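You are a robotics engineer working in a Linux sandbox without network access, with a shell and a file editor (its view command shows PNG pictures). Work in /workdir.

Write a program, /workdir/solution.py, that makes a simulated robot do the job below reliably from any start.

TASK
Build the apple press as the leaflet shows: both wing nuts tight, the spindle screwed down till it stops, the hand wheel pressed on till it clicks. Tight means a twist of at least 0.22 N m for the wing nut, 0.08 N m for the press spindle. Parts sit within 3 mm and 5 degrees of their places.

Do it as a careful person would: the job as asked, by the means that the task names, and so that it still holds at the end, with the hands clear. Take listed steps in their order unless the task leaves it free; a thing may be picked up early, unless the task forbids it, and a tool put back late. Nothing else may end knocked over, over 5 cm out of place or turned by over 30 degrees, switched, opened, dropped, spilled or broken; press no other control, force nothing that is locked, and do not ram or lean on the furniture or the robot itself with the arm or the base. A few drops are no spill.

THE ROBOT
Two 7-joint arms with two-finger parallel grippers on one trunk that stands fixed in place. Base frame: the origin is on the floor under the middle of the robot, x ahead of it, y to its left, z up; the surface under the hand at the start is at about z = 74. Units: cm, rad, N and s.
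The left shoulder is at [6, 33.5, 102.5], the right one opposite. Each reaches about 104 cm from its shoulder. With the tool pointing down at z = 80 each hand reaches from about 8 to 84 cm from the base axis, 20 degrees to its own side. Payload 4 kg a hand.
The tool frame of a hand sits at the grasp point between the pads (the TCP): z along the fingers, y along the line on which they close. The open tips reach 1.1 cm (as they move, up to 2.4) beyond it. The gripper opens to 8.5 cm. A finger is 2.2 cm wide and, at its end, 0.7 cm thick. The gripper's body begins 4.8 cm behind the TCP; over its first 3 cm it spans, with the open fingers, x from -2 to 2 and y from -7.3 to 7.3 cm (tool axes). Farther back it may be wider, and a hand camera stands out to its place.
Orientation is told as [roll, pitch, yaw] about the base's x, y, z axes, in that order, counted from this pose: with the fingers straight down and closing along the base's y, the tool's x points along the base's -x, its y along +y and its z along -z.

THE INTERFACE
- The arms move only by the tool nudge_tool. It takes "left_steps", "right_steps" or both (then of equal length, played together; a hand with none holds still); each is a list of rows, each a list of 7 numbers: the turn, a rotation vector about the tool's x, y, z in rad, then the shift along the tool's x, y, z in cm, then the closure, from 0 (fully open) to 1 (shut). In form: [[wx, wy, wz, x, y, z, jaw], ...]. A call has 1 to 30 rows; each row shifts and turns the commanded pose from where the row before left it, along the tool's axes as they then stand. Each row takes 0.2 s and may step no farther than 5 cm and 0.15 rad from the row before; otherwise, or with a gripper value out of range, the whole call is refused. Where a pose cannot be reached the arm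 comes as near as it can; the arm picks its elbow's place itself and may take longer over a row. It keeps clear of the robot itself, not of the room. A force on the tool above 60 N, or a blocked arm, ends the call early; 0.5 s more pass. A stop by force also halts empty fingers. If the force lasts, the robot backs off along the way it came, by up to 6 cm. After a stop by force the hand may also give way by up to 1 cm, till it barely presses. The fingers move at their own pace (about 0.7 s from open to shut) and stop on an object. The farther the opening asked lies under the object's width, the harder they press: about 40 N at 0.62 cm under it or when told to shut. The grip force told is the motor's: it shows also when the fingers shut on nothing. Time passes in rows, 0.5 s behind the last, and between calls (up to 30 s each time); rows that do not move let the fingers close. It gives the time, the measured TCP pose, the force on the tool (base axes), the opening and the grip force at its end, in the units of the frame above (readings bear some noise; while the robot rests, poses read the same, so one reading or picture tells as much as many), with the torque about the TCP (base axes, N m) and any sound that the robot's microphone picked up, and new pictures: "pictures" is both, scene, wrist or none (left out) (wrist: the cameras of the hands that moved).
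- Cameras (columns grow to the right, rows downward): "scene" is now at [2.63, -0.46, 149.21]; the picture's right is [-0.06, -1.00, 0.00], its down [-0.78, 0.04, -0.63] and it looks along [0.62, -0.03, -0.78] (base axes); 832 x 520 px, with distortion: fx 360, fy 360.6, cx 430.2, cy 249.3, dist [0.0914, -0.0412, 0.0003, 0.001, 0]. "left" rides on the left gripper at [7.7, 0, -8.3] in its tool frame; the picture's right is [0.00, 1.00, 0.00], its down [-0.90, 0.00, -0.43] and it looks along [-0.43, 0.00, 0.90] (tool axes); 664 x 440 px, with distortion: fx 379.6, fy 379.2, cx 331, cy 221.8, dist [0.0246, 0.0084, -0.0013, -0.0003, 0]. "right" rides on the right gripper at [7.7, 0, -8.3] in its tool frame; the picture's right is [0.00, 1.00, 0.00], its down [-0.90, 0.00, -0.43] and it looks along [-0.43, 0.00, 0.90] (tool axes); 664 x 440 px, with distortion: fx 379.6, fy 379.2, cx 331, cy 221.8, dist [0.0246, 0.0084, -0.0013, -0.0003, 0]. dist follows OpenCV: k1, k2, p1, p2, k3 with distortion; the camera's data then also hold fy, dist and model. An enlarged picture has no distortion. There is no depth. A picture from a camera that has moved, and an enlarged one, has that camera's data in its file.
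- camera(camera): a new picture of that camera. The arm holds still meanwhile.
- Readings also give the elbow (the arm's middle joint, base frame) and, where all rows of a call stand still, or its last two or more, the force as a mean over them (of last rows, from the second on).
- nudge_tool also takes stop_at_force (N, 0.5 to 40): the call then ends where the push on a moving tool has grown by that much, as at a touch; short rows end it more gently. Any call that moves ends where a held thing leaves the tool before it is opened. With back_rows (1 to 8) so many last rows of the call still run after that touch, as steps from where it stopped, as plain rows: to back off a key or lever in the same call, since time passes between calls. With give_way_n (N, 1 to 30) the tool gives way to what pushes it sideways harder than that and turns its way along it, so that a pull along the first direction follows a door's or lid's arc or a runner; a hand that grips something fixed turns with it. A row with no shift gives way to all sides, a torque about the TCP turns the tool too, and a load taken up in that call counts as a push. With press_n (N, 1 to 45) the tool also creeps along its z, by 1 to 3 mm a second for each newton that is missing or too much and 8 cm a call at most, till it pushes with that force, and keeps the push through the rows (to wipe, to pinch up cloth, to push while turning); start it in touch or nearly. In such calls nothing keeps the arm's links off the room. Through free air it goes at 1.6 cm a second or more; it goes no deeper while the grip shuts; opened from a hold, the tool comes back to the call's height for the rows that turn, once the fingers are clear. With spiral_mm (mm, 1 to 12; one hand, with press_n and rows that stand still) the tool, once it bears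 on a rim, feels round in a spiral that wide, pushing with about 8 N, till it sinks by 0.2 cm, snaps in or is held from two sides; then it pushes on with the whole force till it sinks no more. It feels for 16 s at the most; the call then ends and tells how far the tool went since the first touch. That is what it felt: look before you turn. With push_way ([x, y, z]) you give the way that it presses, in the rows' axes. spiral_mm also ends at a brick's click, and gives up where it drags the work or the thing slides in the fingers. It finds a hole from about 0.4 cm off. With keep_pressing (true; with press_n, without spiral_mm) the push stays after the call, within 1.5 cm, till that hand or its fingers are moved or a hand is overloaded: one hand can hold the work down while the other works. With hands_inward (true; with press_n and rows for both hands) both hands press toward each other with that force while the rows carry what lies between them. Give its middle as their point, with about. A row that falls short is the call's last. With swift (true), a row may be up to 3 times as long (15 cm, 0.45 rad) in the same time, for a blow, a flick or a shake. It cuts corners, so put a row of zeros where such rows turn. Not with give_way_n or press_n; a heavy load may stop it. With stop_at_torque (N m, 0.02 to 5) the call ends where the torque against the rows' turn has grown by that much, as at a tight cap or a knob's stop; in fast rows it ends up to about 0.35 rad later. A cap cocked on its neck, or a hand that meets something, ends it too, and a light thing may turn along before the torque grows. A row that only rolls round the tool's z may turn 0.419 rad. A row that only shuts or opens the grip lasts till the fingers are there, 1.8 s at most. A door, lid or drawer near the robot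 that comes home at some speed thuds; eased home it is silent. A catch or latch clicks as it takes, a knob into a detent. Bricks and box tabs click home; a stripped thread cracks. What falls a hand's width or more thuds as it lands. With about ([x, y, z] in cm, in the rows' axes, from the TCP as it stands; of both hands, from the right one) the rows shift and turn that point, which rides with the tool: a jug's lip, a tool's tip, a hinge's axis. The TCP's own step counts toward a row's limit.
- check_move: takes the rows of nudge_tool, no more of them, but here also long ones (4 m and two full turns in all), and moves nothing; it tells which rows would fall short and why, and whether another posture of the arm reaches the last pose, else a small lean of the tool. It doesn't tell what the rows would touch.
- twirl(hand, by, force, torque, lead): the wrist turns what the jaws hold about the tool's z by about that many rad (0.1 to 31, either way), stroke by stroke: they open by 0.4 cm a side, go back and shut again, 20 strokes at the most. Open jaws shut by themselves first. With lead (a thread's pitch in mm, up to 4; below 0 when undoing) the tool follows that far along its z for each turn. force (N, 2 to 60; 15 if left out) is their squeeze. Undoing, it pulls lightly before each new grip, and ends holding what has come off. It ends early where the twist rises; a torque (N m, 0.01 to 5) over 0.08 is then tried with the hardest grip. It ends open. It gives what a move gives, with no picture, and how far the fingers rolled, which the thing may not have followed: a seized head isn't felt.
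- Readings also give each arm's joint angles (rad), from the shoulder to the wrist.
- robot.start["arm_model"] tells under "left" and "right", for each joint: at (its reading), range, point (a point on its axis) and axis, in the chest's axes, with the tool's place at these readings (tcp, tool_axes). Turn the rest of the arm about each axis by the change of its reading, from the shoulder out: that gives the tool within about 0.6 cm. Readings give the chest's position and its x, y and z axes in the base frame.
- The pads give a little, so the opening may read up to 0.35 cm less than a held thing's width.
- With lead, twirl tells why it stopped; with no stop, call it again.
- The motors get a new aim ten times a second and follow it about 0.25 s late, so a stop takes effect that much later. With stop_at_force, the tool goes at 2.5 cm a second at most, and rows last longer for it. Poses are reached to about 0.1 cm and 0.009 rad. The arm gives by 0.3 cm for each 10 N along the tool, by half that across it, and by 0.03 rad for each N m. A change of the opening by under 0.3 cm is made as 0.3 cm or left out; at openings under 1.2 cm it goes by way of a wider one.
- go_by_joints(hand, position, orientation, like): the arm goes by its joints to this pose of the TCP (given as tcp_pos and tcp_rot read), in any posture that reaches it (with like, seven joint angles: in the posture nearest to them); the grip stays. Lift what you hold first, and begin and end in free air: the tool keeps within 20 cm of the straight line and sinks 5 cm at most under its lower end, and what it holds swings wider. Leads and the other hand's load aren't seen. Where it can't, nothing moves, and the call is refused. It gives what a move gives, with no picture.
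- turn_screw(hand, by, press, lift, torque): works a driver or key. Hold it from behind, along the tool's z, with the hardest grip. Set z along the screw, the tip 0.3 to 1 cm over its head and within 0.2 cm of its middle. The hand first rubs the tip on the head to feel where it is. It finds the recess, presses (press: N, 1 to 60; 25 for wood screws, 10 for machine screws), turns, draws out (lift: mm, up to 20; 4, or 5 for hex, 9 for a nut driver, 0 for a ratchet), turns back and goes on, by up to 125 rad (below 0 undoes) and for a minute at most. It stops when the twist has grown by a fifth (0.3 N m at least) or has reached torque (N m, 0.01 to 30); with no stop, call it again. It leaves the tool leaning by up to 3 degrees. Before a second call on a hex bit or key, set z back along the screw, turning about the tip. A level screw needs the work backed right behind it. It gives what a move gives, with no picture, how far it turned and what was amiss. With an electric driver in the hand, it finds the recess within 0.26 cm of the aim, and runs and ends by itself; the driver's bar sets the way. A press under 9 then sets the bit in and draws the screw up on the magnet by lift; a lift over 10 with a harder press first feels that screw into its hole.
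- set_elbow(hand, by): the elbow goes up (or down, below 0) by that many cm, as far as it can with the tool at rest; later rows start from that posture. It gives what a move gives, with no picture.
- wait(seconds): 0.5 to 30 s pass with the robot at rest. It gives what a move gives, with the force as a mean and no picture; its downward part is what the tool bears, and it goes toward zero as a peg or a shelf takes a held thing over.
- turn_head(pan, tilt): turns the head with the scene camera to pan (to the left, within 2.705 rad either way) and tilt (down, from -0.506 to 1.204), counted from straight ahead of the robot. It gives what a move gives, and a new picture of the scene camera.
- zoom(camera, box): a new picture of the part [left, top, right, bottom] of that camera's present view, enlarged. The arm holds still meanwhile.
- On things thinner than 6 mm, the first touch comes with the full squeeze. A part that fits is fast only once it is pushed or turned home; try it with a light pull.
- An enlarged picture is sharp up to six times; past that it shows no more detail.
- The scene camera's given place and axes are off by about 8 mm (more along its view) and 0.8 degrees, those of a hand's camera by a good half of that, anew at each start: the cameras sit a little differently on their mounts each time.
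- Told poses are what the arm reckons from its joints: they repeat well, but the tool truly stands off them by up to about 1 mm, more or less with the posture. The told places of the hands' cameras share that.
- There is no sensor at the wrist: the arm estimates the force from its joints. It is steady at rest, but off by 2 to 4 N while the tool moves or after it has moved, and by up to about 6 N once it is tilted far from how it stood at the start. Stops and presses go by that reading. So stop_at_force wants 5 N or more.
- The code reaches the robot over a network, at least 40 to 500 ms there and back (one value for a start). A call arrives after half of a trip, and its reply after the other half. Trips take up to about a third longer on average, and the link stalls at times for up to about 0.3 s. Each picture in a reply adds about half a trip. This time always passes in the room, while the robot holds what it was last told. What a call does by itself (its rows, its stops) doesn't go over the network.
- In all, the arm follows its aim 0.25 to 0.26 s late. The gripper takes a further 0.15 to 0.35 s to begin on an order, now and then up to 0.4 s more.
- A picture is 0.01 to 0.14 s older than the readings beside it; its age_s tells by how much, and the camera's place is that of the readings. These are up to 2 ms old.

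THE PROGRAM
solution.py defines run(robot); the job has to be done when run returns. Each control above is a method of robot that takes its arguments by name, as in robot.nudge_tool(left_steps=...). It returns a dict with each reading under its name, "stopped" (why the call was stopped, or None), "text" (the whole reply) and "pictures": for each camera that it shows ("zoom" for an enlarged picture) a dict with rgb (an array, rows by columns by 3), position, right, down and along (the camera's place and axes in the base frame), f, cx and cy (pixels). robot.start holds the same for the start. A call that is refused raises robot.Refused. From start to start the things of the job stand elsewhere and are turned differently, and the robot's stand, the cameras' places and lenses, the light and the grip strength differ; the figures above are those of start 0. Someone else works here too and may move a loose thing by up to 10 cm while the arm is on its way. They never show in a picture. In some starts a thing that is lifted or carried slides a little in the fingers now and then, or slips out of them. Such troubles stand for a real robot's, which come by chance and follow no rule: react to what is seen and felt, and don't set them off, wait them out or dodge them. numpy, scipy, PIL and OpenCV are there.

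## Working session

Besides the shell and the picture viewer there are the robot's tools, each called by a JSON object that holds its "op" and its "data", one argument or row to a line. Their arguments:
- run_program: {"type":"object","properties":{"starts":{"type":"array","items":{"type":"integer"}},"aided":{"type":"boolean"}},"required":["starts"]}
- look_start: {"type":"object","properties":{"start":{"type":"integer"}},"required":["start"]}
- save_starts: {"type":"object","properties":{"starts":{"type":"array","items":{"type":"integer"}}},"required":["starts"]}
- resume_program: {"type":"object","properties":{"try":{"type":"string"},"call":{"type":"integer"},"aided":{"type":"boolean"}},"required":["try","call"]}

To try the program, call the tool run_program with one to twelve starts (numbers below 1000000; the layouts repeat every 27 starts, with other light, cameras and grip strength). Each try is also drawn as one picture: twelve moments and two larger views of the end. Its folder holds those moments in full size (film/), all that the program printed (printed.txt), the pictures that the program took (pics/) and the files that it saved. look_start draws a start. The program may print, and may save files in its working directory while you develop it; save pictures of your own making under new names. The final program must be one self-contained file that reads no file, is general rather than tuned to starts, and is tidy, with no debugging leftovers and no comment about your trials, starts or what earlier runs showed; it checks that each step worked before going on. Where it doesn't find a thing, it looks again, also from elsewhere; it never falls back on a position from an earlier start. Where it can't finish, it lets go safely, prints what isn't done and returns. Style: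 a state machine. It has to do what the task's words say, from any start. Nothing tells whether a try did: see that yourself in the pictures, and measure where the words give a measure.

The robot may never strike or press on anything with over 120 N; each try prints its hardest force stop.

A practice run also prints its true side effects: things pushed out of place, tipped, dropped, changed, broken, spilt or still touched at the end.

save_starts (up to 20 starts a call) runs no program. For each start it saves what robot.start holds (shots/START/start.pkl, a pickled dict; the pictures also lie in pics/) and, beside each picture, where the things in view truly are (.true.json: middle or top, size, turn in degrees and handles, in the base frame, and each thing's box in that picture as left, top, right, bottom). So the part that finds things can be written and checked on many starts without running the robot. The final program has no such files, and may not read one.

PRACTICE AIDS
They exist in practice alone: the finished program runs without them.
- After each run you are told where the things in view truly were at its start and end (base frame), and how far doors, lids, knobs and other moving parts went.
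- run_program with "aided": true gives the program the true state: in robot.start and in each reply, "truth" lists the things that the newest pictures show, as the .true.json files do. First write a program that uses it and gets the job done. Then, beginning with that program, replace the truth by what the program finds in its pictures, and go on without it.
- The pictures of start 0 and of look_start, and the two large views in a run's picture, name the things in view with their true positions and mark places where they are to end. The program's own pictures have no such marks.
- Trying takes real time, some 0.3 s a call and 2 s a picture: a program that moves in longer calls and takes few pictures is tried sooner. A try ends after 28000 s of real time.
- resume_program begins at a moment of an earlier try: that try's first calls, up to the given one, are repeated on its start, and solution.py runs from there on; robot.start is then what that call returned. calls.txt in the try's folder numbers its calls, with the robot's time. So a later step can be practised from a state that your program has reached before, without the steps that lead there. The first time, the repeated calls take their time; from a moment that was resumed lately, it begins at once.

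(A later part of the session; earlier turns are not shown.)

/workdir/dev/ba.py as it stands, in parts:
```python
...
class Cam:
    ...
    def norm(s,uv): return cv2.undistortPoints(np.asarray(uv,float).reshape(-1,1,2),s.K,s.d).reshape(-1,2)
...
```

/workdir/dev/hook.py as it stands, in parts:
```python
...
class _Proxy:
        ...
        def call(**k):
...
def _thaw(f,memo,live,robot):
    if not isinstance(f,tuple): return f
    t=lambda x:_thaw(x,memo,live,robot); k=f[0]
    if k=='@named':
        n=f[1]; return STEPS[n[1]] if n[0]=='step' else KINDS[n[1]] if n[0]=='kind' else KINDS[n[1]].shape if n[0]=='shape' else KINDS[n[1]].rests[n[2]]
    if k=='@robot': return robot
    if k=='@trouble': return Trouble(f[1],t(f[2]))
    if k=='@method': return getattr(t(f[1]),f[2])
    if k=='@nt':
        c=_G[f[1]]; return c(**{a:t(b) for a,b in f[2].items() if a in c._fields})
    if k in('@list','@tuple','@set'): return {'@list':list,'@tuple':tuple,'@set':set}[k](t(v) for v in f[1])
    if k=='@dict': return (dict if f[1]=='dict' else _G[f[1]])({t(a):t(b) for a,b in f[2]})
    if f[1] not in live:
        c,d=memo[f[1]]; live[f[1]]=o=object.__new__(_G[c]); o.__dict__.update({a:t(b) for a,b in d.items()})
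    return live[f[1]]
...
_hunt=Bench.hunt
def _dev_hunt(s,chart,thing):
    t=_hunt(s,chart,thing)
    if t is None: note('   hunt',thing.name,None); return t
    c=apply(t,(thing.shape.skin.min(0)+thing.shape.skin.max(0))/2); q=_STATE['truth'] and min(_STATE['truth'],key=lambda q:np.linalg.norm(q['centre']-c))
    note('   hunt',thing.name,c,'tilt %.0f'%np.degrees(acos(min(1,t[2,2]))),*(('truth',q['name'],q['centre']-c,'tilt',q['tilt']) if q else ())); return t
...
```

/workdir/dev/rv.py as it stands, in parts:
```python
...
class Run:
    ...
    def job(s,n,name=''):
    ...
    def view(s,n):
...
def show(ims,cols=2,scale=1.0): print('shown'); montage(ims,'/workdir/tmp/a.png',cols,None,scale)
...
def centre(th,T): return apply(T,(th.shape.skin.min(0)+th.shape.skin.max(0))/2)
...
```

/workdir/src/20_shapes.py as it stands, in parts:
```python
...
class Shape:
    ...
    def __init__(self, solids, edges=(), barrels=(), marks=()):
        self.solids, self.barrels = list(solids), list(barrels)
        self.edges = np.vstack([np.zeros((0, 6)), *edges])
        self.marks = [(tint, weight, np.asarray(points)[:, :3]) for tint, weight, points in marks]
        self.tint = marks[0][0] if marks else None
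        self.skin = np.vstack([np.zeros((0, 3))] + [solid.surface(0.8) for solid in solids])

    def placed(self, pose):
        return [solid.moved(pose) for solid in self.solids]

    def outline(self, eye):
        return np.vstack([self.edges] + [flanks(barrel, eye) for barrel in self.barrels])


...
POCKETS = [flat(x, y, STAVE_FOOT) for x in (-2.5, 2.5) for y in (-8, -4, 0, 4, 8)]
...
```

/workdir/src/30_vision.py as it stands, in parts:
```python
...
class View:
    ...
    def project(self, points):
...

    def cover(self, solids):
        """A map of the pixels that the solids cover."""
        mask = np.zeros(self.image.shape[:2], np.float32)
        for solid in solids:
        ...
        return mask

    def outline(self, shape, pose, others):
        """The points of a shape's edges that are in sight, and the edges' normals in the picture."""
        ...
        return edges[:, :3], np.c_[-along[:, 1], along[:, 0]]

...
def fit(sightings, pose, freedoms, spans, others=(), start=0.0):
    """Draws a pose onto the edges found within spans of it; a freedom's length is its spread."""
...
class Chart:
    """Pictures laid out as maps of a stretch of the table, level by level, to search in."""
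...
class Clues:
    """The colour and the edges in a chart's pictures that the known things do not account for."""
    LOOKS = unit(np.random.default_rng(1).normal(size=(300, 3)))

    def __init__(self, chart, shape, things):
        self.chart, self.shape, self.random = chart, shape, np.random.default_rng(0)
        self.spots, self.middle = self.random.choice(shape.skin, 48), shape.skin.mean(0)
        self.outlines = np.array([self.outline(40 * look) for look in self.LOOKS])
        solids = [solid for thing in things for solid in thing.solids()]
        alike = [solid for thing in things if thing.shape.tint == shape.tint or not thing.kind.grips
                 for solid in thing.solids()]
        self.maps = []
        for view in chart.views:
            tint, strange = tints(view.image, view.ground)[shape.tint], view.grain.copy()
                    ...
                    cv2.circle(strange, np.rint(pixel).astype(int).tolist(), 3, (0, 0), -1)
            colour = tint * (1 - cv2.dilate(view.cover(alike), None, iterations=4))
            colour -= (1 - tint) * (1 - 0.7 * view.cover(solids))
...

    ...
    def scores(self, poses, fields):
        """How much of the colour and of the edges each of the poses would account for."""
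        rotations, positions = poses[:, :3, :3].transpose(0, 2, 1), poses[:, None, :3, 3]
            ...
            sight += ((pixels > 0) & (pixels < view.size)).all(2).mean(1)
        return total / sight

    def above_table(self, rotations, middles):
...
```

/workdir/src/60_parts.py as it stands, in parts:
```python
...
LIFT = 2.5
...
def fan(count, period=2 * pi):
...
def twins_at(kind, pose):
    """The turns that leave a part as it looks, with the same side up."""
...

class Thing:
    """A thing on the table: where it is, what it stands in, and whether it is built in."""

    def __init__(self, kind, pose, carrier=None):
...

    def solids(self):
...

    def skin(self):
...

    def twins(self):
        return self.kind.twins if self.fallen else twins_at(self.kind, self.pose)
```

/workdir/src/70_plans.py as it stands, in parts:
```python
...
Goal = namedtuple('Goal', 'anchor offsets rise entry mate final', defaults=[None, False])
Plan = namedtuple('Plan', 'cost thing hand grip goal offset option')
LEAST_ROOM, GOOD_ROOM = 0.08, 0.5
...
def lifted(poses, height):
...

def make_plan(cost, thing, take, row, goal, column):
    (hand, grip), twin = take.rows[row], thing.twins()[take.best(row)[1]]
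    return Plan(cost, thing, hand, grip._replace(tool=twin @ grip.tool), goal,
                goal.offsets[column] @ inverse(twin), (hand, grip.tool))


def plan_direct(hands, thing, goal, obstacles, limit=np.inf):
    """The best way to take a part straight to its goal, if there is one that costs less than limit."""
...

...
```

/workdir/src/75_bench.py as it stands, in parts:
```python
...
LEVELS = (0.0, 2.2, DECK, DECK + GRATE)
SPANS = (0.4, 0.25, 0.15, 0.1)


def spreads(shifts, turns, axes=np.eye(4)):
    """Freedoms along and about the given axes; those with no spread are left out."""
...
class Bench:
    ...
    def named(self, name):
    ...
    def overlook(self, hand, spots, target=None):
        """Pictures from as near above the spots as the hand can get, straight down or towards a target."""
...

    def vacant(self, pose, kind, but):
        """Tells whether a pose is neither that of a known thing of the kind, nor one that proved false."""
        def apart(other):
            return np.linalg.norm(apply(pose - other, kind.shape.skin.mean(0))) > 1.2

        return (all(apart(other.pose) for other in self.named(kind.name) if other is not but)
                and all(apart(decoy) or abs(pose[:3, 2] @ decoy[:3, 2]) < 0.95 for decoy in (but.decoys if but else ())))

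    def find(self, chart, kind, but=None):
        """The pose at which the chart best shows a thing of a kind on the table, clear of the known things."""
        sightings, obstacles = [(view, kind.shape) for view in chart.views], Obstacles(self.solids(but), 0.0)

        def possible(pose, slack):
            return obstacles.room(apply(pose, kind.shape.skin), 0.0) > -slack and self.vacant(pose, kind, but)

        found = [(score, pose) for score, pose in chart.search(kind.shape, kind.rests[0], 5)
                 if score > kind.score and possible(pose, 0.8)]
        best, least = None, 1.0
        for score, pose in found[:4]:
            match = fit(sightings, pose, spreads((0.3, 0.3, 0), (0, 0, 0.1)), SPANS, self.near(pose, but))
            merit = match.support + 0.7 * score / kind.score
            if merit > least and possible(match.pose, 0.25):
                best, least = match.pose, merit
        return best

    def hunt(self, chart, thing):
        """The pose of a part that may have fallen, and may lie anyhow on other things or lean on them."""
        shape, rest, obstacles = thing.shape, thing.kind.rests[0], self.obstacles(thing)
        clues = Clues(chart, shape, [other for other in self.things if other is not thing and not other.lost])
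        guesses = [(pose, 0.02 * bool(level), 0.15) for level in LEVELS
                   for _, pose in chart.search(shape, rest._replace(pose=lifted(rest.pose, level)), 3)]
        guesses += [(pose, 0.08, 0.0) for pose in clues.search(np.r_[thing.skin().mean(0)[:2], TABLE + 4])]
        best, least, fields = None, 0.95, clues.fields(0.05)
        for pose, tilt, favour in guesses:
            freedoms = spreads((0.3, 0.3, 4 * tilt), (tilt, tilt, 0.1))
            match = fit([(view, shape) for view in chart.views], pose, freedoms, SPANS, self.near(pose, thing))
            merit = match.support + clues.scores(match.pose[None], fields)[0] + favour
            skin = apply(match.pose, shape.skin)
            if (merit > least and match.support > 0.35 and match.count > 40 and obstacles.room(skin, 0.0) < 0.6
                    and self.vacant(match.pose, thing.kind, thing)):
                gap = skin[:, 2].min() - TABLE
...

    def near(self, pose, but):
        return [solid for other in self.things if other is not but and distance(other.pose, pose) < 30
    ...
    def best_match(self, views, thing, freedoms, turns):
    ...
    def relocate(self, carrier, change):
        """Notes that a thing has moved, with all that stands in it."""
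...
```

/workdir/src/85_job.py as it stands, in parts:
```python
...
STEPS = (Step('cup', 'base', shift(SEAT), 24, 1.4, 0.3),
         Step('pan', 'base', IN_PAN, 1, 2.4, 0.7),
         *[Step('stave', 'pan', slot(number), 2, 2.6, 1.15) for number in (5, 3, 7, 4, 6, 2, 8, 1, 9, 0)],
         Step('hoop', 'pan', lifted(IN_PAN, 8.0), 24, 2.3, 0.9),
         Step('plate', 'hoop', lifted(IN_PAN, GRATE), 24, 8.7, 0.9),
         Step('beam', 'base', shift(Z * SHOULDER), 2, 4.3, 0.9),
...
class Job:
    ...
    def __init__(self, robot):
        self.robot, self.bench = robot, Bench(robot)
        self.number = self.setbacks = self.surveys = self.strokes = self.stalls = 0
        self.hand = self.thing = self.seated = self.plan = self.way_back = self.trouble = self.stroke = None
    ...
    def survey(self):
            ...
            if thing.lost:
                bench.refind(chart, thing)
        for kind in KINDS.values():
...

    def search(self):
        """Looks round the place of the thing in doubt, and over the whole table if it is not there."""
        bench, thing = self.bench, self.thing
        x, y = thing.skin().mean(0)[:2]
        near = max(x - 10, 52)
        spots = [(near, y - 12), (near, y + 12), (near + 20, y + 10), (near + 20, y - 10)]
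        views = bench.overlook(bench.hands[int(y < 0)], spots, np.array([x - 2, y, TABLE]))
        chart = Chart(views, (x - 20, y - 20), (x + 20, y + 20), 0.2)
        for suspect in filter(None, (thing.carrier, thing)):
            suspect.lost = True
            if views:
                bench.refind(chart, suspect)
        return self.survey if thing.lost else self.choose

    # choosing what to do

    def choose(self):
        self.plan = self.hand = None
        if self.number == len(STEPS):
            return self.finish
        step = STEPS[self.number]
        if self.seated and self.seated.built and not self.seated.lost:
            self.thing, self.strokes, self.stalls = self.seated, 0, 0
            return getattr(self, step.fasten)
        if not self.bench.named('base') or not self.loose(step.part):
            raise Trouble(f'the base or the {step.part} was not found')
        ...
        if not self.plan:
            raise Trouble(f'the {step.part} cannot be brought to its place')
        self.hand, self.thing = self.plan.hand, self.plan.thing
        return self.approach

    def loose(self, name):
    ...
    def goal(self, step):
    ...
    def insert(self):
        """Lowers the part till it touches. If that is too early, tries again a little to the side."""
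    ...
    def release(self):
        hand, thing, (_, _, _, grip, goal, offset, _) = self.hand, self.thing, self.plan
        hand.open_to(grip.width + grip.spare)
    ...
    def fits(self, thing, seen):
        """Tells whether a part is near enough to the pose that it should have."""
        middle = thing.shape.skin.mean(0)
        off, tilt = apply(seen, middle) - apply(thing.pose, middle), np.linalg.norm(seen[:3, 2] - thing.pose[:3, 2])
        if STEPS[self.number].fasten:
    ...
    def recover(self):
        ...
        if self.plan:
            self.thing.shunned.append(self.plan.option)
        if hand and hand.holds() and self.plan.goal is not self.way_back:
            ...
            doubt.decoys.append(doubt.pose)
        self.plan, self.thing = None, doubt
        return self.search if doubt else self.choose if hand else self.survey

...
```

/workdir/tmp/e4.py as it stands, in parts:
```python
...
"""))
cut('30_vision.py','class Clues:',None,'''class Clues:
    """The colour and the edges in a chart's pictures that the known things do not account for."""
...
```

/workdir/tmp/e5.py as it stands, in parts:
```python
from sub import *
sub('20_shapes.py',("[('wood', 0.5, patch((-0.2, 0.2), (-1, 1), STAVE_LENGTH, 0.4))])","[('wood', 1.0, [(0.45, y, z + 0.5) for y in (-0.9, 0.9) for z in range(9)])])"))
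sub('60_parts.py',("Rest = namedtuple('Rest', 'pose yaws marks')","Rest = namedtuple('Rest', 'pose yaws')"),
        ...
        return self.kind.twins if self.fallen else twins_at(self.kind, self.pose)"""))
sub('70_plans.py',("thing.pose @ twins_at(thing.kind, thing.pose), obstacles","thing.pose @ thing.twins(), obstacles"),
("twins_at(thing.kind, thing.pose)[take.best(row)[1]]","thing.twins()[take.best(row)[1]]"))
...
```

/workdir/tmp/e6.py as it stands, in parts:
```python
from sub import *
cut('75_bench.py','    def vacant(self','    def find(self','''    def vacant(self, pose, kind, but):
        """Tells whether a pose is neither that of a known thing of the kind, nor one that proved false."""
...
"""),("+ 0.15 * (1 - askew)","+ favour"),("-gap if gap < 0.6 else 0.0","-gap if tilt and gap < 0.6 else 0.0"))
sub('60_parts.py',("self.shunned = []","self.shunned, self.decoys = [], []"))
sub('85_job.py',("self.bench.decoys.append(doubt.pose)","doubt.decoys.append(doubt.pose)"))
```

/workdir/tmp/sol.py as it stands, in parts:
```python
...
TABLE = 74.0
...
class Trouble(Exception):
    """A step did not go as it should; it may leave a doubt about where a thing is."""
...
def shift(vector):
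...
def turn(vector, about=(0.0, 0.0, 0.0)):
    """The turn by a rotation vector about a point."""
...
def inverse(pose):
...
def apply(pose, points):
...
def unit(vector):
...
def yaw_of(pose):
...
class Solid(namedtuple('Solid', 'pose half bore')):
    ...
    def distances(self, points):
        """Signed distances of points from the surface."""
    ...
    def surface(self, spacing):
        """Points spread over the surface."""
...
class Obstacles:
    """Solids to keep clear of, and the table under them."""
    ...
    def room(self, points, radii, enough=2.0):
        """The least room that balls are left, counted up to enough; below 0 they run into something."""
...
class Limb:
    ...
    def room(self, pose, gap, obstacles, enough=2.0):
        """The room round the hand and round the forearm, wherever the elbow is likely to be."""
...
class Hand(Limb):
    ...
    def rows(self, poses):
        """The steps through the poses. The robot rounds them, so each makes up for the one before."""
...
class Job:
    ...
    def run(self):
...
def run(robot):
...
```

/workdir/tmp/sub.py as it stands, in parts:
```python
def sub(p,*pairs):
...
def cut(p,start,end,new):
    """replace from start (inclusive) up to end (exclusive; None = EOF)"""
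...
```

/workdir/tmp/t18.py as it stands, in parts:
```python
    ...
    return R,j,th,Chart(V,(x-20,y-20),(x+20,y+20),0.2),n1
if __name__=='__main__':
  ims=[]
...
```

View /workdir/tmp/a.png

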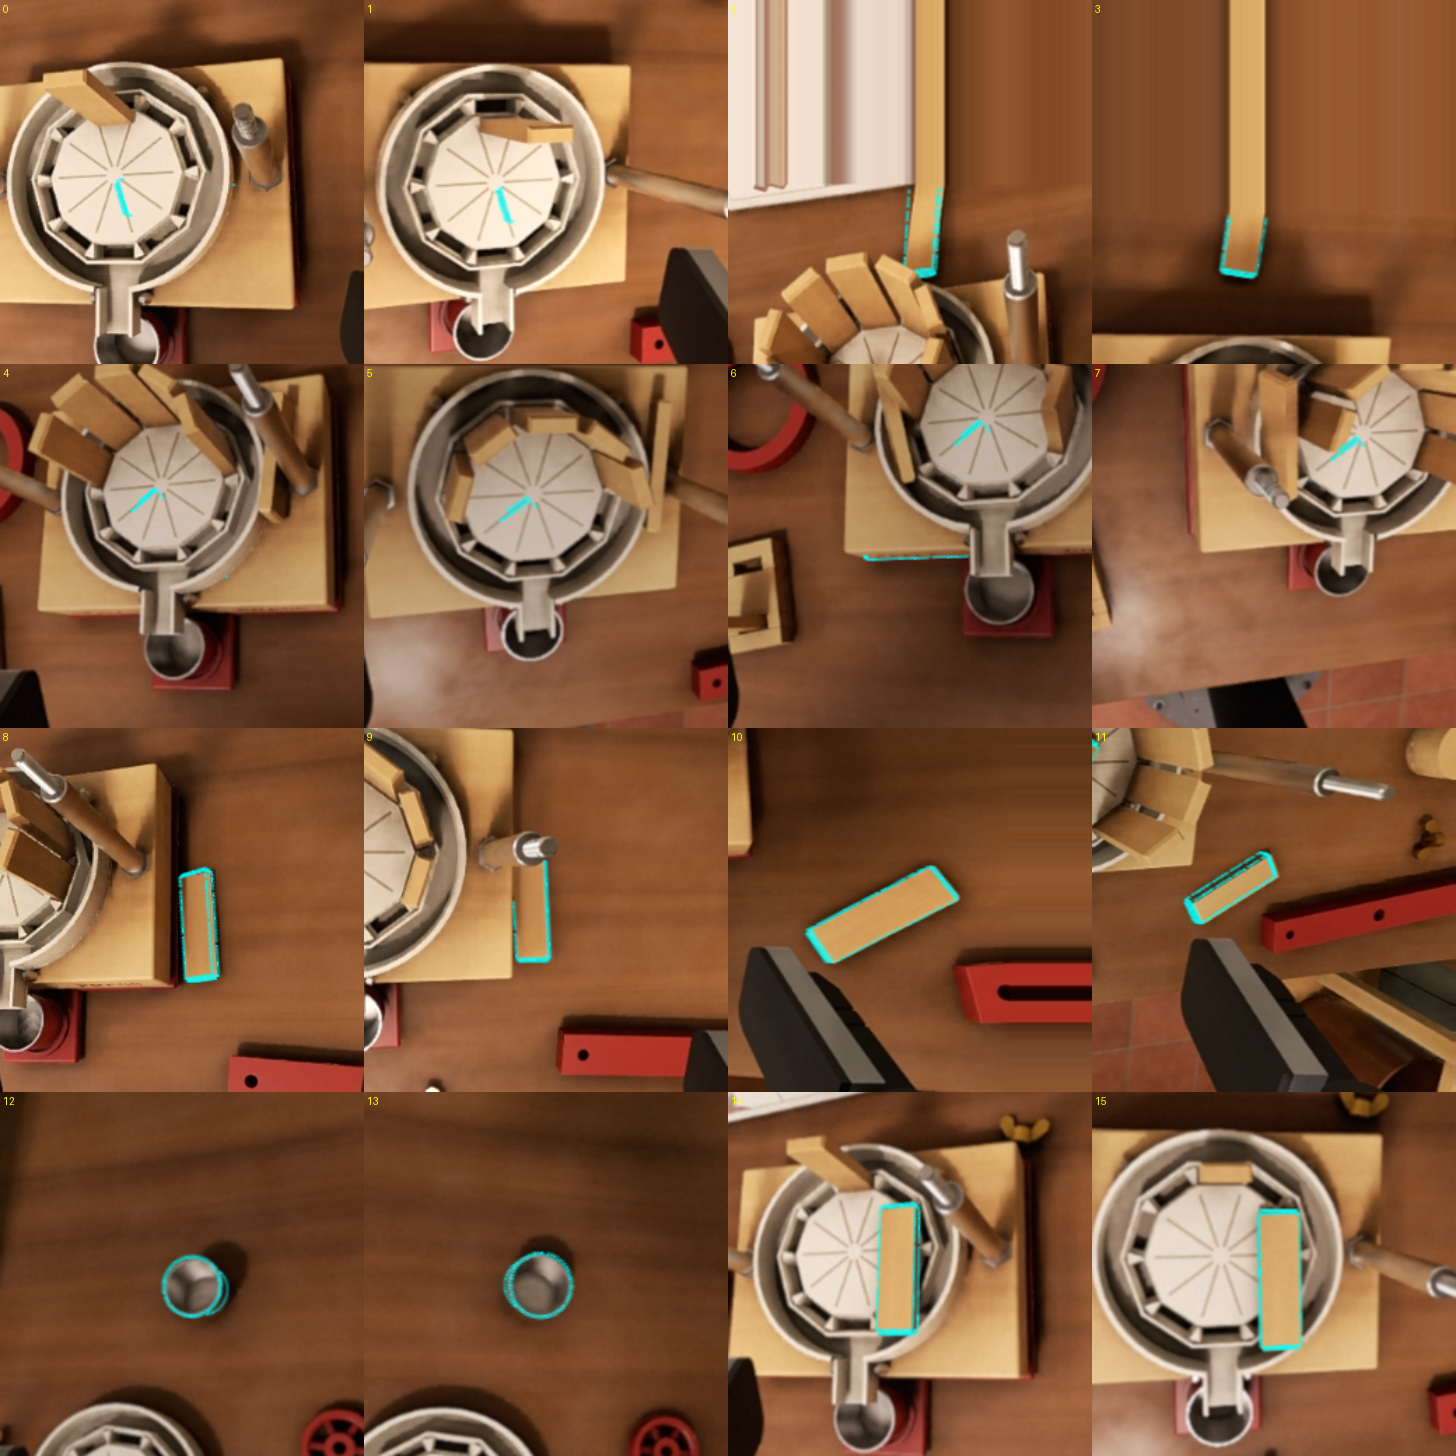

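```bash
cd /workdir/tmp; cat > e7.py <<'E'
from sub import *
# cover in painter's order
cut('30_vision.py','    def cover(self','    def outline(self, shape, pose','''    def cover(self, solids, values=itertools.repeat(1.0)):
        """A map of the pixels that the solids cover, each painted with its value, the higher ones last."""
        mask = np.zeros(self.image.shape[:2], np.float32)
        for solid, value in sorted(zip(solids, values), key=lambda pair: pair[0].pose[2, 3]):
            corners = np.rint(self.project(solid.surface(1.0))).astype(np.int32)
            cv2.fillConvexPoly(mask, cv2.convexHull(corners), float(value))
        return mask

''')
sub('30_vision.py',('''        alike = [solid for thing in things if thing.shape.tint == shape.tint or not thing.kind.grips
                 for solid in thing.solids()]
        self.maps = []
''','''        alike = [thing.shape.tint == shape.tint or not thing.kind.grips for thing in things for _ in thing.solids()]
        self.maps, self.taken = [], self.voxels(solids)
'''),('view.cover(alike), None','view.cover(solids, alike), None'),
('''    def outline(self, eye):
        edges = self.shape.outline(eye)''','''    def cells(self, points):
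        return np.clip(np.rint(2 * (points - (*self.chart.low, TABLE))).astype(int), 0, np.array(self.ROOM) - 1)

    def voxels(self, solids):
        """Which cells of half a cm lie well inside the solids."""
        taken = np.zeros(self.ROOM, bool)
        for solid in solids:
            reach = np.abs(solid.pose[:3, :3]) @ solid.half
            low, high = (self.cells(solid.pose[:3, 3] + side * reach) for side in (-1, 1))
            cells = np.mgrid[tuple(map(slice, low, high + 1))].reshape(3, -1)
            taken[tuple(cells)] |= solid.distances(cells.T / 2 + (*self.chart.low, TABLE)) < -0.2
        return taken

    def outline(self, eye):
        edges = self.shape.outline(eye)'''),
("    LOOKS = unit(np.random.default_rng(1).normal(size=(300, 3)))\n","    LOOKS = unit(np.random.default_rng(1).normal(size=(300, 3)))\n    ROOM = (150, 300, 60)\n"),
("        return total / sight\n","        buried = self.taken[tuple(np.moveaxis(self.cells(spots), -1, 0))].mean(1)\n        return total / sight - 2 * np.maximum(buried - 0.1, 0)\n"),
("each of the poses would account for.","each pose would account for, less what of it is buried."))
sub('60_parts.py',("""

class Thing:""","""

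def levelled(kind, pose):
    \"\"\"A part's pose, brought into the nearest of its rests on the table.\"\"\"
    twin, rest = max(itertools.product(pose @ kind.twins, kind.rests), key=lambda pair: pair[0][2, :3] @ pair[1].pose[2, :3])
    level = turn(Z * yaw_of(twin @ inverse(rest.pose))) @ rest.pose
    return shift(apply(twin - level, kind.shape.skin.mean(0)) * (1, 1, 0)) @ level


class Thing:"""),
("return self.kind.twins if self.fallen else twins_at(self.kind, self.pose)","return self.kind.twins if self.fallen else twins_at(self.kind, self.pose)"))
# the plan turns the part's frame
sub('70_plans.py',("Plan = namedtuple('Plan', 'cost thing hand grip goal offset option')","Plan = namedtuple('Plan', 'cost thing twin hand grip goal offset')"))
cut('70_plans.py','def make_plan(','def plan_direct','''def make_plan(cost, thing, take, row, goal, column):
    return Plan(cost, thing, thing.twins()[take.best(row)[1]], *take.rows[row], goal, goal.offsets[column])


''')
sub('85_job.py',("""        self.hand, self.thing = self.plan.hand, self.plan.thing
""","""        self.hand, self.thing = self.plan.hand, self.plan.thing
        self.thing.pose = self.thing.pose @ self.plan.twin
"""),("self.thing.shunned.append(self.plan.option)","self.thing.shunned.append((hand, self.plan.grip.tool))"),
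("hand, thing, (_, _, _, grip, goal, offset, _) = self.hand, self.thing, self.plan","hand, thing, (*_, grip, goal, offset) = self.hand, self.thing, self.plan"))
cut('75_bench.py','    def vacant(self','    def near(self','''    def vacant(self, pose, kind, but):
        return all(kind.shape.apart(pose, other.pose) > 1.2 for other in self.named(kind.name) if other is not but)

    def find(self, chart, kind, but=None):
        """The pose at which the chart best shows a thing of a kind on the table, clear of the known things."""
        sightings, obstacles = [(view, kind.shape) for view in chart.views], Obstacles(self.solids(but), 0.0)

        def possible(pose, slack):
            return obstacles.room(apply(pose, kind.shape.skin), 0.0) > -slack and self.vacant(pose, kind, but)

        found = [(score, pose) for score, pose in chart.search(kind.shape, kind.rests[0], 5)
                 if score > kind.score and possible(pose, 0.8)]
        best, least = None, 1.0
        for score, pose in found[:4]:
            match = fit(sightings, pose, spreads((0.3, 0.3, 0), (0, 0, 0.1)), SPANS, self.near(pose, but))
            merit = match.support + 0.7 * score / kind.score
            if merit > least and possible(match.pose, 0.25):
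                best, least = match.pose, merit
        return best

    def hunt(self, chart, thing, seats):
        """The berth of a part that may have fallen: in one of the seats, lying flat, or leaning on something."""
        kind, shape, rest, obstacles = thing.kind, thing.shape, thing.kind.rests[0], self.obstacles(thing)
        clues = Clues(chart, shape, [other for other in self.things if other is not thing and not other.lost])
        askew = clues.search(np.r_[thing.skin().mean(0)[:2], TABLE + 4])
        lying = [pose for level in LEVELS for _, pose in chart.search(shape, rest._replace(pose=lifted(rest.pose, level)), 3)]
        guesses = ([(seat, 0.015, 0.3) for seat in seats] + [(Berth(pose), 0.08, 0.0) for pose in askew]
                   + [(Berth(pose), 0.015, 0.2) for pose in lying + [levelled(kind, pose) for pose in askew]])
        best, least, fields = None, 1.15, clues.fields(0.05)
        for berth, tilt, favour in guesses:
            freedoms = spreads((0.2, 0.2, 0.05 + 3 * tilt), (tilt, tilt, 0.03 if berth.carrier else 0.1))
            match = fit([(view, shape) for view in chart.views], berth.pose, freedoms, SPANS, self.near(berth.pose, thing))
            merit = (favour + match.support * min(1, match.count / 120) + clues.scores(match.pose[None], fields)[0]
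                     - 0.3 * sum(shape.apart(match.pose, decoy) < 1.2 for decoy in thing.decoys))
            if (merit > least and match.support > 0.33 and self.vacant(match.pose, kind, thing)
                    and obstacles.room(apply(match.pose, shape.skin), 0.0) < 0.6):
                best, least = berth if berth.carrier else Berth(match.pose), merit
            TRACE.append((merit, favour, match, best))
        return best

    def refind(self, chart, thing, seats):
        """Brings a lost thing up to date, if the chart shows it where it was or somewhere else."""
        turns = fan(4, pi) if thing.built and thing.name == 'nut' else (0.0,)
        match = self.best_match(chart.views, thing, spreads((0.3, 0.3, 0.05), (0, 0, 0.08)), turns)
        if match.support > 0.55 and match.count > 40 and (thing.built or not thing.kind.grips):
            pose = match.pose
        elif not thing.kind.grips:
            pose = self.find(chart, thing.kind, thing)
        else:
            berth = self.hunt(chart, thing, seats)
            pose = berth and berth.pose
            if thing.built and (thing.shape.apart(pose, thing.pose) < 1.5 if berth else match.support > 0.25):
                pose = thing.pose
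            elif berth:
                pose = thing.settle(*berth)
        if pose is not None:
            self.relocate(thing, pose @ inverse(thing.pose))
            thing.lost = False

''')
sub('75_bench.py',("SPANS = (0.4, 0.25, 0.15, 0.1)\n","SPANS = (0.4, 0.25, 0.15, 0.1)\nBerth = namedtuple('Berth', 'pose carrier rise', defaults=[None, LIFT])\nTRACE = []\n"))
sub('20_shapes.py',("""    def outline(self, eye):""","""    def apart(self, pose, other):
        return float(np.linalg.norm(apply(pose - other, self.middle)))

    def outline(self, eye):"""),("""[solid.surface(0.8) for solid in solids])
""","""[solid.surface(0.8) for solid in solids])
        self.middle = self.skin.mean(0) if solids else np.zeros(3)
"""))
sub('60_parts.py',("kind.shape.skin.mean(0)","kind.shape.middle"),
("""    def twins(self):""","""    def settle(self, pose, carrier, rise):
        \"\"\"Notes that the part has got somewhere by itself. Where it is nearly at rest on the table, it is so.\"\"\"
        level, gap = levelled(self.kind, pose), apply(pose, self.shape.skin)[:, 2].min() - TABLE
        rests = min(np.abs(apply(pose @ twin - level, self.shape.skin)).max() for twin in self.kind.twins) < 0.55
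        self.pose = pose if carrier else level if rests else lifted(pose, -gap * (gap < 0.4))
        self.carrier, self.rise, self.fallen = carrier, rise, not carrier and not rests
        self.built = self.seen = self.reachable = False
        return self.pose

    def twins(self):"""))
sub('30_vision.py',("self.spots, self.middle = self.random.choice(shape.skin, 48), shape.skin.mean(0)","self.spots, self.middle = self.random.choice(shape.skin, 48), shape.middle"))
cut('85_job.py','    def search(self):','    # choosing what to do','''    def search(self):
        """Looks round the place of the thing in doubt, and over the whole table if it is not there."""
        bench, thing = self.bench, self.thing
        x, y = thing.skin().mean(0)[:2]
        near = max(x - 10, 52)
        spots = [(near, y - 12), (near, y + 12), (near + 20, y + 10), (near + 20, y - 10)]
        views = bench.overlook(bench.hands[int(y < 0)], spots, np.array([x - 2, y, TABLE]))
        chart = Chart(views, (x - 22, y - 22), (x + 22, y + 22), 0.2)
        for suspect in filter(None, (thing.carrier, thing)):
            suspect.lost = True
            if views:
                bench.refind(chart, suspect, self.seats(suspect))
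        if thing.lost:
            return self.survey
        self.looks += 1
        return self.search if thing.fallen and hypot(*thing.skin().mean(0)[:2] - (x, y)) > 9 and self.looks < 3 else self.choose

    def seats(self, thing):
        """The places in the press and in the rack into which a part may have dropped."""
        seats = [Berth(base.pose @ step.offset, base, max(step.rise, LIFT)) for base in self.bench.named('base')
                 for step in STEPS[self.number:] if step.part == thing.name]
        return seats + [Berth(rack.pose @ pocket, rack) for rack in self.bench.named('rack') for pocket in POCKETS
                        if thing.name == 'stave']

''')
sub('85_job.py',("bench.refind(chart, thing)","bench.refind(chart, thing, self.seats(thing))"),
("self.number = self.setbacks = self.surveys =","self.number = self.setbacks = self.surveys = self.looks ="),
("        self.plan, self.thing = None, doubt\n","        self.plan, self.thing, self.looks = None, doubt, 0\n"),
("            raise Trouble(f'the {step.part} cannot be brought to its place')","            raise Trouble(f'the {step.part} cannot be brought to its place', self.loose(step.part)[-1])"),
("middle = thing.shape.skin.mean(0)\n        off, tilt = apply(seen, middle) - apply(thing.pose, middle),","off, tilt = apply(seen - thing.pose, thing.shape.middle),"))
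E
python3 e7.py; cd ..; sed -i 's/def _dev_hunt(s,chart,thing):/def _dev_hunt(s,chart,thing,seats):/; s/    t=_hunt(s,chart,thing)/    b=_hunt(s,chart,thing,seats); t=b and b.pose/; s/for t in \[\]:XX//; s/'"'"'tilt'"'"',q\['"'"'tilt'"'"'\]) if q else ())); return t/'"'"'tilt'"'"',q['"'"'tilt'"'"']) if q else ()),"SEAT" if b.carrier else ""); return b/' dev/hook.py; grep -n -A6 "def _dev_hunt" dev/hook.py; python3 build.py --lib
sed -i 's/        c=_G\[f\[1\]\]; return c(\*\*{a:t(b) for a,b in f\[2\].items() if a in c._fields})/        c=_G[f[1]]; return c(**{**dict.fromkeys(c._fields),**{a:t(b) for a,b in f[2].items() if a in c._fields}})/' dev/hook.py
cat > tmp/t20.py <<'E'
"""all searches after drops of the given runs, against truth"""
import sys; sys.path.insert(0,'/workdir/dev')
from rv import *
import re
NAME={'stave':'stave','cup':'cup','pan':'pan','hoop':'hoop','plate':'plate','beam':'beam','nut':'nut','spindle':'spindle','wheel':'wheel'}
for a in sys.argv[1:]:
  name,*only=a.split(':'); R=Run(name); ns=[int(os.path.basename(f)[:4]) for f in R.snaps]
  drops=[int(l[1:].split()[0]) for l in open(R.d+'/log.txt') if 'TROUBLE in carry' in l]
  for n0 in [int(x) for x in only] or drops:
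    fs=[f for f in R.snaps if 'search' in f and n0<=int(os.path.basename(f)[:4])<n0+4]
    if not fs: continue
    n=int(os.path.basename(fs[0])[:4]); j=R.job(n,'search'); n1=min(m for m in ns if m>n); V=[R.view(k) for k in sorted(R.pics) if n<k<=n1]
    th=j.thing; b=j.bench; x,y=th.skin().mean(0)[:2]; ch=Chart(V,(x-22,y-22),(x+22,y+22),0.2); sol.TRACE.clear(); t=time.time()
    T=[q for k in sorted(R.pics) if n<k<=n1 for q in R.call(k)[2].get('truth',[]) if th.name in q['name'] and not (th.name=='pan' and 'juice pan' not in q['name'])]
    T=[q for q in T if all(np.linalg.norm(q['centre']-centre(o,o.pose))>0.9 for o in b.named(th.name) if o is not th)]
    be=b.hunt(ch,th,j.seats(th)); tr=sorted(sol.TRACE,key=lambda e:-e[0])
    err=lambda P:min([np.linalg.norm(q['centre']-centre(th,P)) for q in T] or [99])
    good=[e for e in tr if err(e[2].pose)<1]; bad=[e for e in tr if err(e[2].pose)>=1]; s='None'
    if be:
        th.settle(*be); q=min(T,key=lambda q:np.linalg.norm(q['centre']-centre(th,th.pose))) if T else None
        s='%s %s tilt %.0f'%('SEAT' if be.carrier else 'askew' if th.fallen else 'rest',centre(th,th.pose).round(1),np.degrees(acos(min(1,th.pose[2,2]))))+(' err %s t%d'%((q['centre']-centre(th,th.pose)).round(2),q['tilt']) if q else '')
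    f=lambda L:' '.join('%.2f(%.1f s%.2f)'%(e[0],e[1],e[2].support) for e in L[:1])
    print(name[4:],n0,th.name,len(V),s,'| good',f(good),'| bad',f(bad),'' if good or not T else 'T %s %d'%(T[-1]['centre'],T[-1]['tilt']),'%.0fs'%(time.time()-t),flush=True)
E
(python3 tmp/t20.py 022_start14 022_start17 022_start18 021_start2 > tmp/o1.txt 2>&1 &  python3 tmp/t20.py 022_start19 022_start21 022_start22 021_start13 > tmp/o2.txt 2>&1; wait); cat tmp/o1.txt tmp/o2.txt
```

```text
83:def _dev_hunt(s,chart,thing,seats):
84-    b=_hunt(s,chart,thing,seats); t=b and b.pose
85-    if t is None: note('   hunt',thing.name,None); return t
86-    c=apply(t,(thing.shape.skin.min(0)+thing.shape.skin.max(0))/2); q=_STATE['truth'] and min(_STATE['truth'],key=lambda q:np.linalg.norm(q['centre']-c))
87-    note('   hunt',thing.name,c,'tilt %.0f'%np.degrees(acos(min(1,t[2,2]))),*(('truth',q['name'],q['centre']-c,'tilt',q['tilt']) if q else ()),"SEAT" if b.carrier else ""); return b
88-Bench.hunt=_dev_hunt
89-_swing=Hand.swing
start14 46 cup 4 rest [ 86.7 -27.2  75.8] tilt 0 err [-0.01  0.06  0.  ] t0 | good 2.56(0.2 s0.72) | bad 1.73(0.0 s0.47)  9s
start14 106 stave 4 askew [70.9  8.3 84.7] tilt 43 err [0.68 1.72 1.38] t0 | good  | bad 1.27(0.0 s0.31) T [71.6, 10.0, 86.1] 0 12s
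start14 164 stave 4 askew [65.2 18.4 84.3] tilt 19 err [18.92 -5.47 -9.9 ] t90 | good 1.29(0.3 s0.60) | bad 1.34(0.0 s0.54)  10s
start14 204 stave 4 None | good 0.06(0.3 s0.16) | bad 1.12(0.0 s0.31)  12s
start14 244 stave 4 rest [84.2 12.8 74.4] tilt 90 err [-0.14  0.07 -0.05] t90 | good 2.59(0.2 s0.71) | bad 1.37(0.0 s0.45)  12s
start14 342 stave 4 None | good -0.13(0.2 s0.05) | bad 1.18(0.2 s0.28)  10s
start17 45 cup 4 rest [ 90.4 -37.8  75.8] tilt 0 err [-0.02  0.25  0.  ] t0 | good 2.74(0.2 s0.64) | bad 2.24(0.0 s0.57)  8s
start17 245 pan 4 rest [ 71.6 -30.3  75.3] tilt 0 err [0.04 0.05 0.  ] t0 | good 3.27(0.2 s0.77) | bad 3.04(0.2 s0.70)  11s
start17 303 stave 4 askew [72.  -1.8 82.4] tilt 75 err [-23.49  14.3   -3.35] t0 | good 1.31(0.3 s0.60) | bad 1.45(0.0 s0.60)  12s
start17 510 stave 4 SEAT [53.  24.7 79.1] tilt 0 err [-0.16 -0.02  0.  ] t1 | good 1.23(0.3 s0.61) | bad 1.20(0.0 s0.44)  11s
start18 46 cup 4 rest [ 61.3 -10.1  75.8] tilt 0 err [0.01 0.01 0.  ] t0 | good 2.84(0.2 s0.72) | bad 1.87(0.0 s0.41)  8s
start18 87 pan 4 rest [ 69.4 -18.9  75.3] tilt 0 err [ 0.01 -0.1   0.  ] t0 | good 3.37(0.2 s0.87) | bad 3.17(0.2 s0.79)  16s
start18 128 stave 4 SEAT [58.3 27.1 79.1] tilt 0 err [-0.04  0.06  0.  ] t0 | good 1.34(0.3 s0.64) | bad 1.04(0.0 s0.30)  9s
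start18 166 stave 4 SEAT [53.4 26.3 79.1] tilt 0 err [-0.02  0.15  0.  ] t1 | good 1.21(0.3 s0.56) | bad 1.14(0.0 s0.52)  13s
start18 312 stave 4 SEAT [53.4 26.3 79.1] tilt 0 err [-0.02  0.15  0.  ] t0 | good 1.15(0.3 s0.60) | bad 1.06(0.0 s0.34)  10s
start18 353 stave 4 None | good 0.69(0.3 s0.57) | bad 1.08(0.0 s0.35)  10s
start2 41 cup 4 rest [ 46.9 -47.9  76.3] tilt 85 err [-0.1  -0.05 -0.05] t85 | good 2.08(0.2 s0.62) | bad 1.78(0.0 s0.38)  7s
start19 103 stave 4 rest [ 74.6 -18.1  74.4] tilt 90 err [-0.12 -0.03 -0.05] t90 | good 1.92(0.2 s0.65) | bad 1.19(0.2 s0.38)  13s
start19 163 stave 4 rest [66.2 19.6 74.4] tilt 90 err [ 0.19  0.09 -0.05] t90 | good 2.36(0.2 s0.68) | bad 1.25(0.0 s0.36)  11s
start19 322 stave 4 rest [57.3 15.7 74.4] tilt 90 err [ 0.08  0.03 -0.05] t90 | good 2.35(0.2 s0.58) | bad 1.00(0.0 s0.23)  13s
start19 386 stave 4 askew [67.7  1.3 82.3] tilt 89 err [ -3.95 -14.96  -7.87] t90 | good  | bad 1.28(0.2 s0.37) T [63.7, -13.7, 74.4] 90 9s
start19 428 stave 4 rest [54.7 11.9 74.4] tilt 90 err [ 0.17 -0.02 -0.05] t90 | good 2.56(0.2 s0.73) | bad 1.56(0.0 s0.35)  13s
start21 45 cup 4 rest [ 56.9 -47.   75.8] tilt 0 err [ 0.05 -0.01  0.  ] t0 | good 2.76(0.2 s0.80) | bad 1.81(0.0 s0.46)  6s
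start21 87 pan 4 rest [ 73.2 -19.1  75.3] tilt 0 err [0.1  0.01 0.  ] t0 | good 3.29(0.2 s0.84) | bad 3.07(0.2 s0.77)  15s
start21 185 stave 4 SEAT [53.4 33.8 79.1] tilt 0 err [-0.01  0.11  0.  ] t0 | good 1.35(0.3 s0.63) | bad 1.33(0.0 s0.44)  10s
start21 298 stave 4 SEAT [53.4 33.8 79.1] tilt 0 err [-0.01  0.11  0.  ] t0 | good 1.50(0.3 s0.67) | bad 1.49(0.0 s0.47)  11s
start22 46 cup 4 rest [ 80.4 -41.3  75.8] tilt 0 err [-0.17  0.09  0.  ] t0 | good 2.65(0.2 s0.68) | bad 1.83(0.0 s0.46)  9s
start22 87 pan 4 rest [ 67.4 -23.6  75.3] tilt 0 err [-0.05  0.01  0.  ] t0 | good 3.09(0.2 s0.73) | bad 2.88(0.2 s0.65)  14s
start22 126 stave 4 askew [58.  17.8 77.5] tilt 91 err [ 0.23  0.07 -0.01] t90 | good 1.25(0.0 s0.55) | bad 1.02(0.0 s0.30)  10s
start22 211 stave 4 askew [72.6 -0.5 82.5] tilt 72 err [-19.8   20.68  -3.13] t29 | good  | bad 1.29(0.0 s0.44) T [52.8, 20.2, 79.4] 29 12s
start22 330 stave 4 rest [57.3 12.8 74.4] tilt 90 err [-0.09  0.1  -0.05] t90 | good 2.47(0.2 s0.74) | bad 1.56(0.0 s0.39)  11s
start22 408 stave 4 askew [65.7  1.7 82.1] tilt 89 err [-0.    0.12 -0.12] t90 | good 1.73(0.0 s0.67) | bad 0.86(0.0 s0.14)  12s
start13 223 stave 4 askew [64.7 11.8 84.9] tilt 139 err [-7.07 17.38 -5.7 ] t15 | good 0.17(0.3 s0.14) | bad 1.58(0.0 s0.41)  12s
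```

```bash
cd /workdir
cat > tmp/t21.py <<'E'
import sys; sys.path.insert(0,'/workdir/dev')
from rv import *
def case(name,n0):
    R=Run(name); ns=[int(os.path.basename(f)[:4]) for f in R.snaps]
    f=[f for f in R.snaps if 'search' in f and n0<=int(os.path.basename(f)[:4])][0]; n=int(os.path.basename(f)[:4]); j=R.job(n,'search'); n1=min(m for m in ns if m>n)
    V=[R.view(k) for k in sorted(R.pics) if n<k<=n1]; th=j.thing; x,y=th.skin().mean(0)[:2]
    return R,j,th,Chart(V,(x-22,y-22),(x+22,y+22),0.2)
if __name__=='__main__':
  ims=[]
  for a in sys.argv[1:]:
    name,n0,*k=a.split(':'); R,j,th,ch=case(name,int(n0)); b=j.bench
    C=Clues(ch,th.shape,[o for o in b.things if o is not th and not o.lost]); F=C.fields(0.05)
    for i in [int(x) for x in k] or [0]:
        v,f=F[i]; g=np.repeat(np.clip(128+127*f[...,:1],0,255).astype(np.uint8),3,2); e=np.repeat(np.clip(255*np.linalg.norm(f[...,1:],axis=2,keepdims=True),0,255).astype(np.uint8),3,2)
        ims+=[q[20:400,90:590] for q in (v.rgb,g,e)]
  show(ims,3,1)
E
python3 tmp/t21.py 022_start14:106:0 022_start14:204:1 022_start22:211:2 022_start19:386:1
```

```text
shown
```

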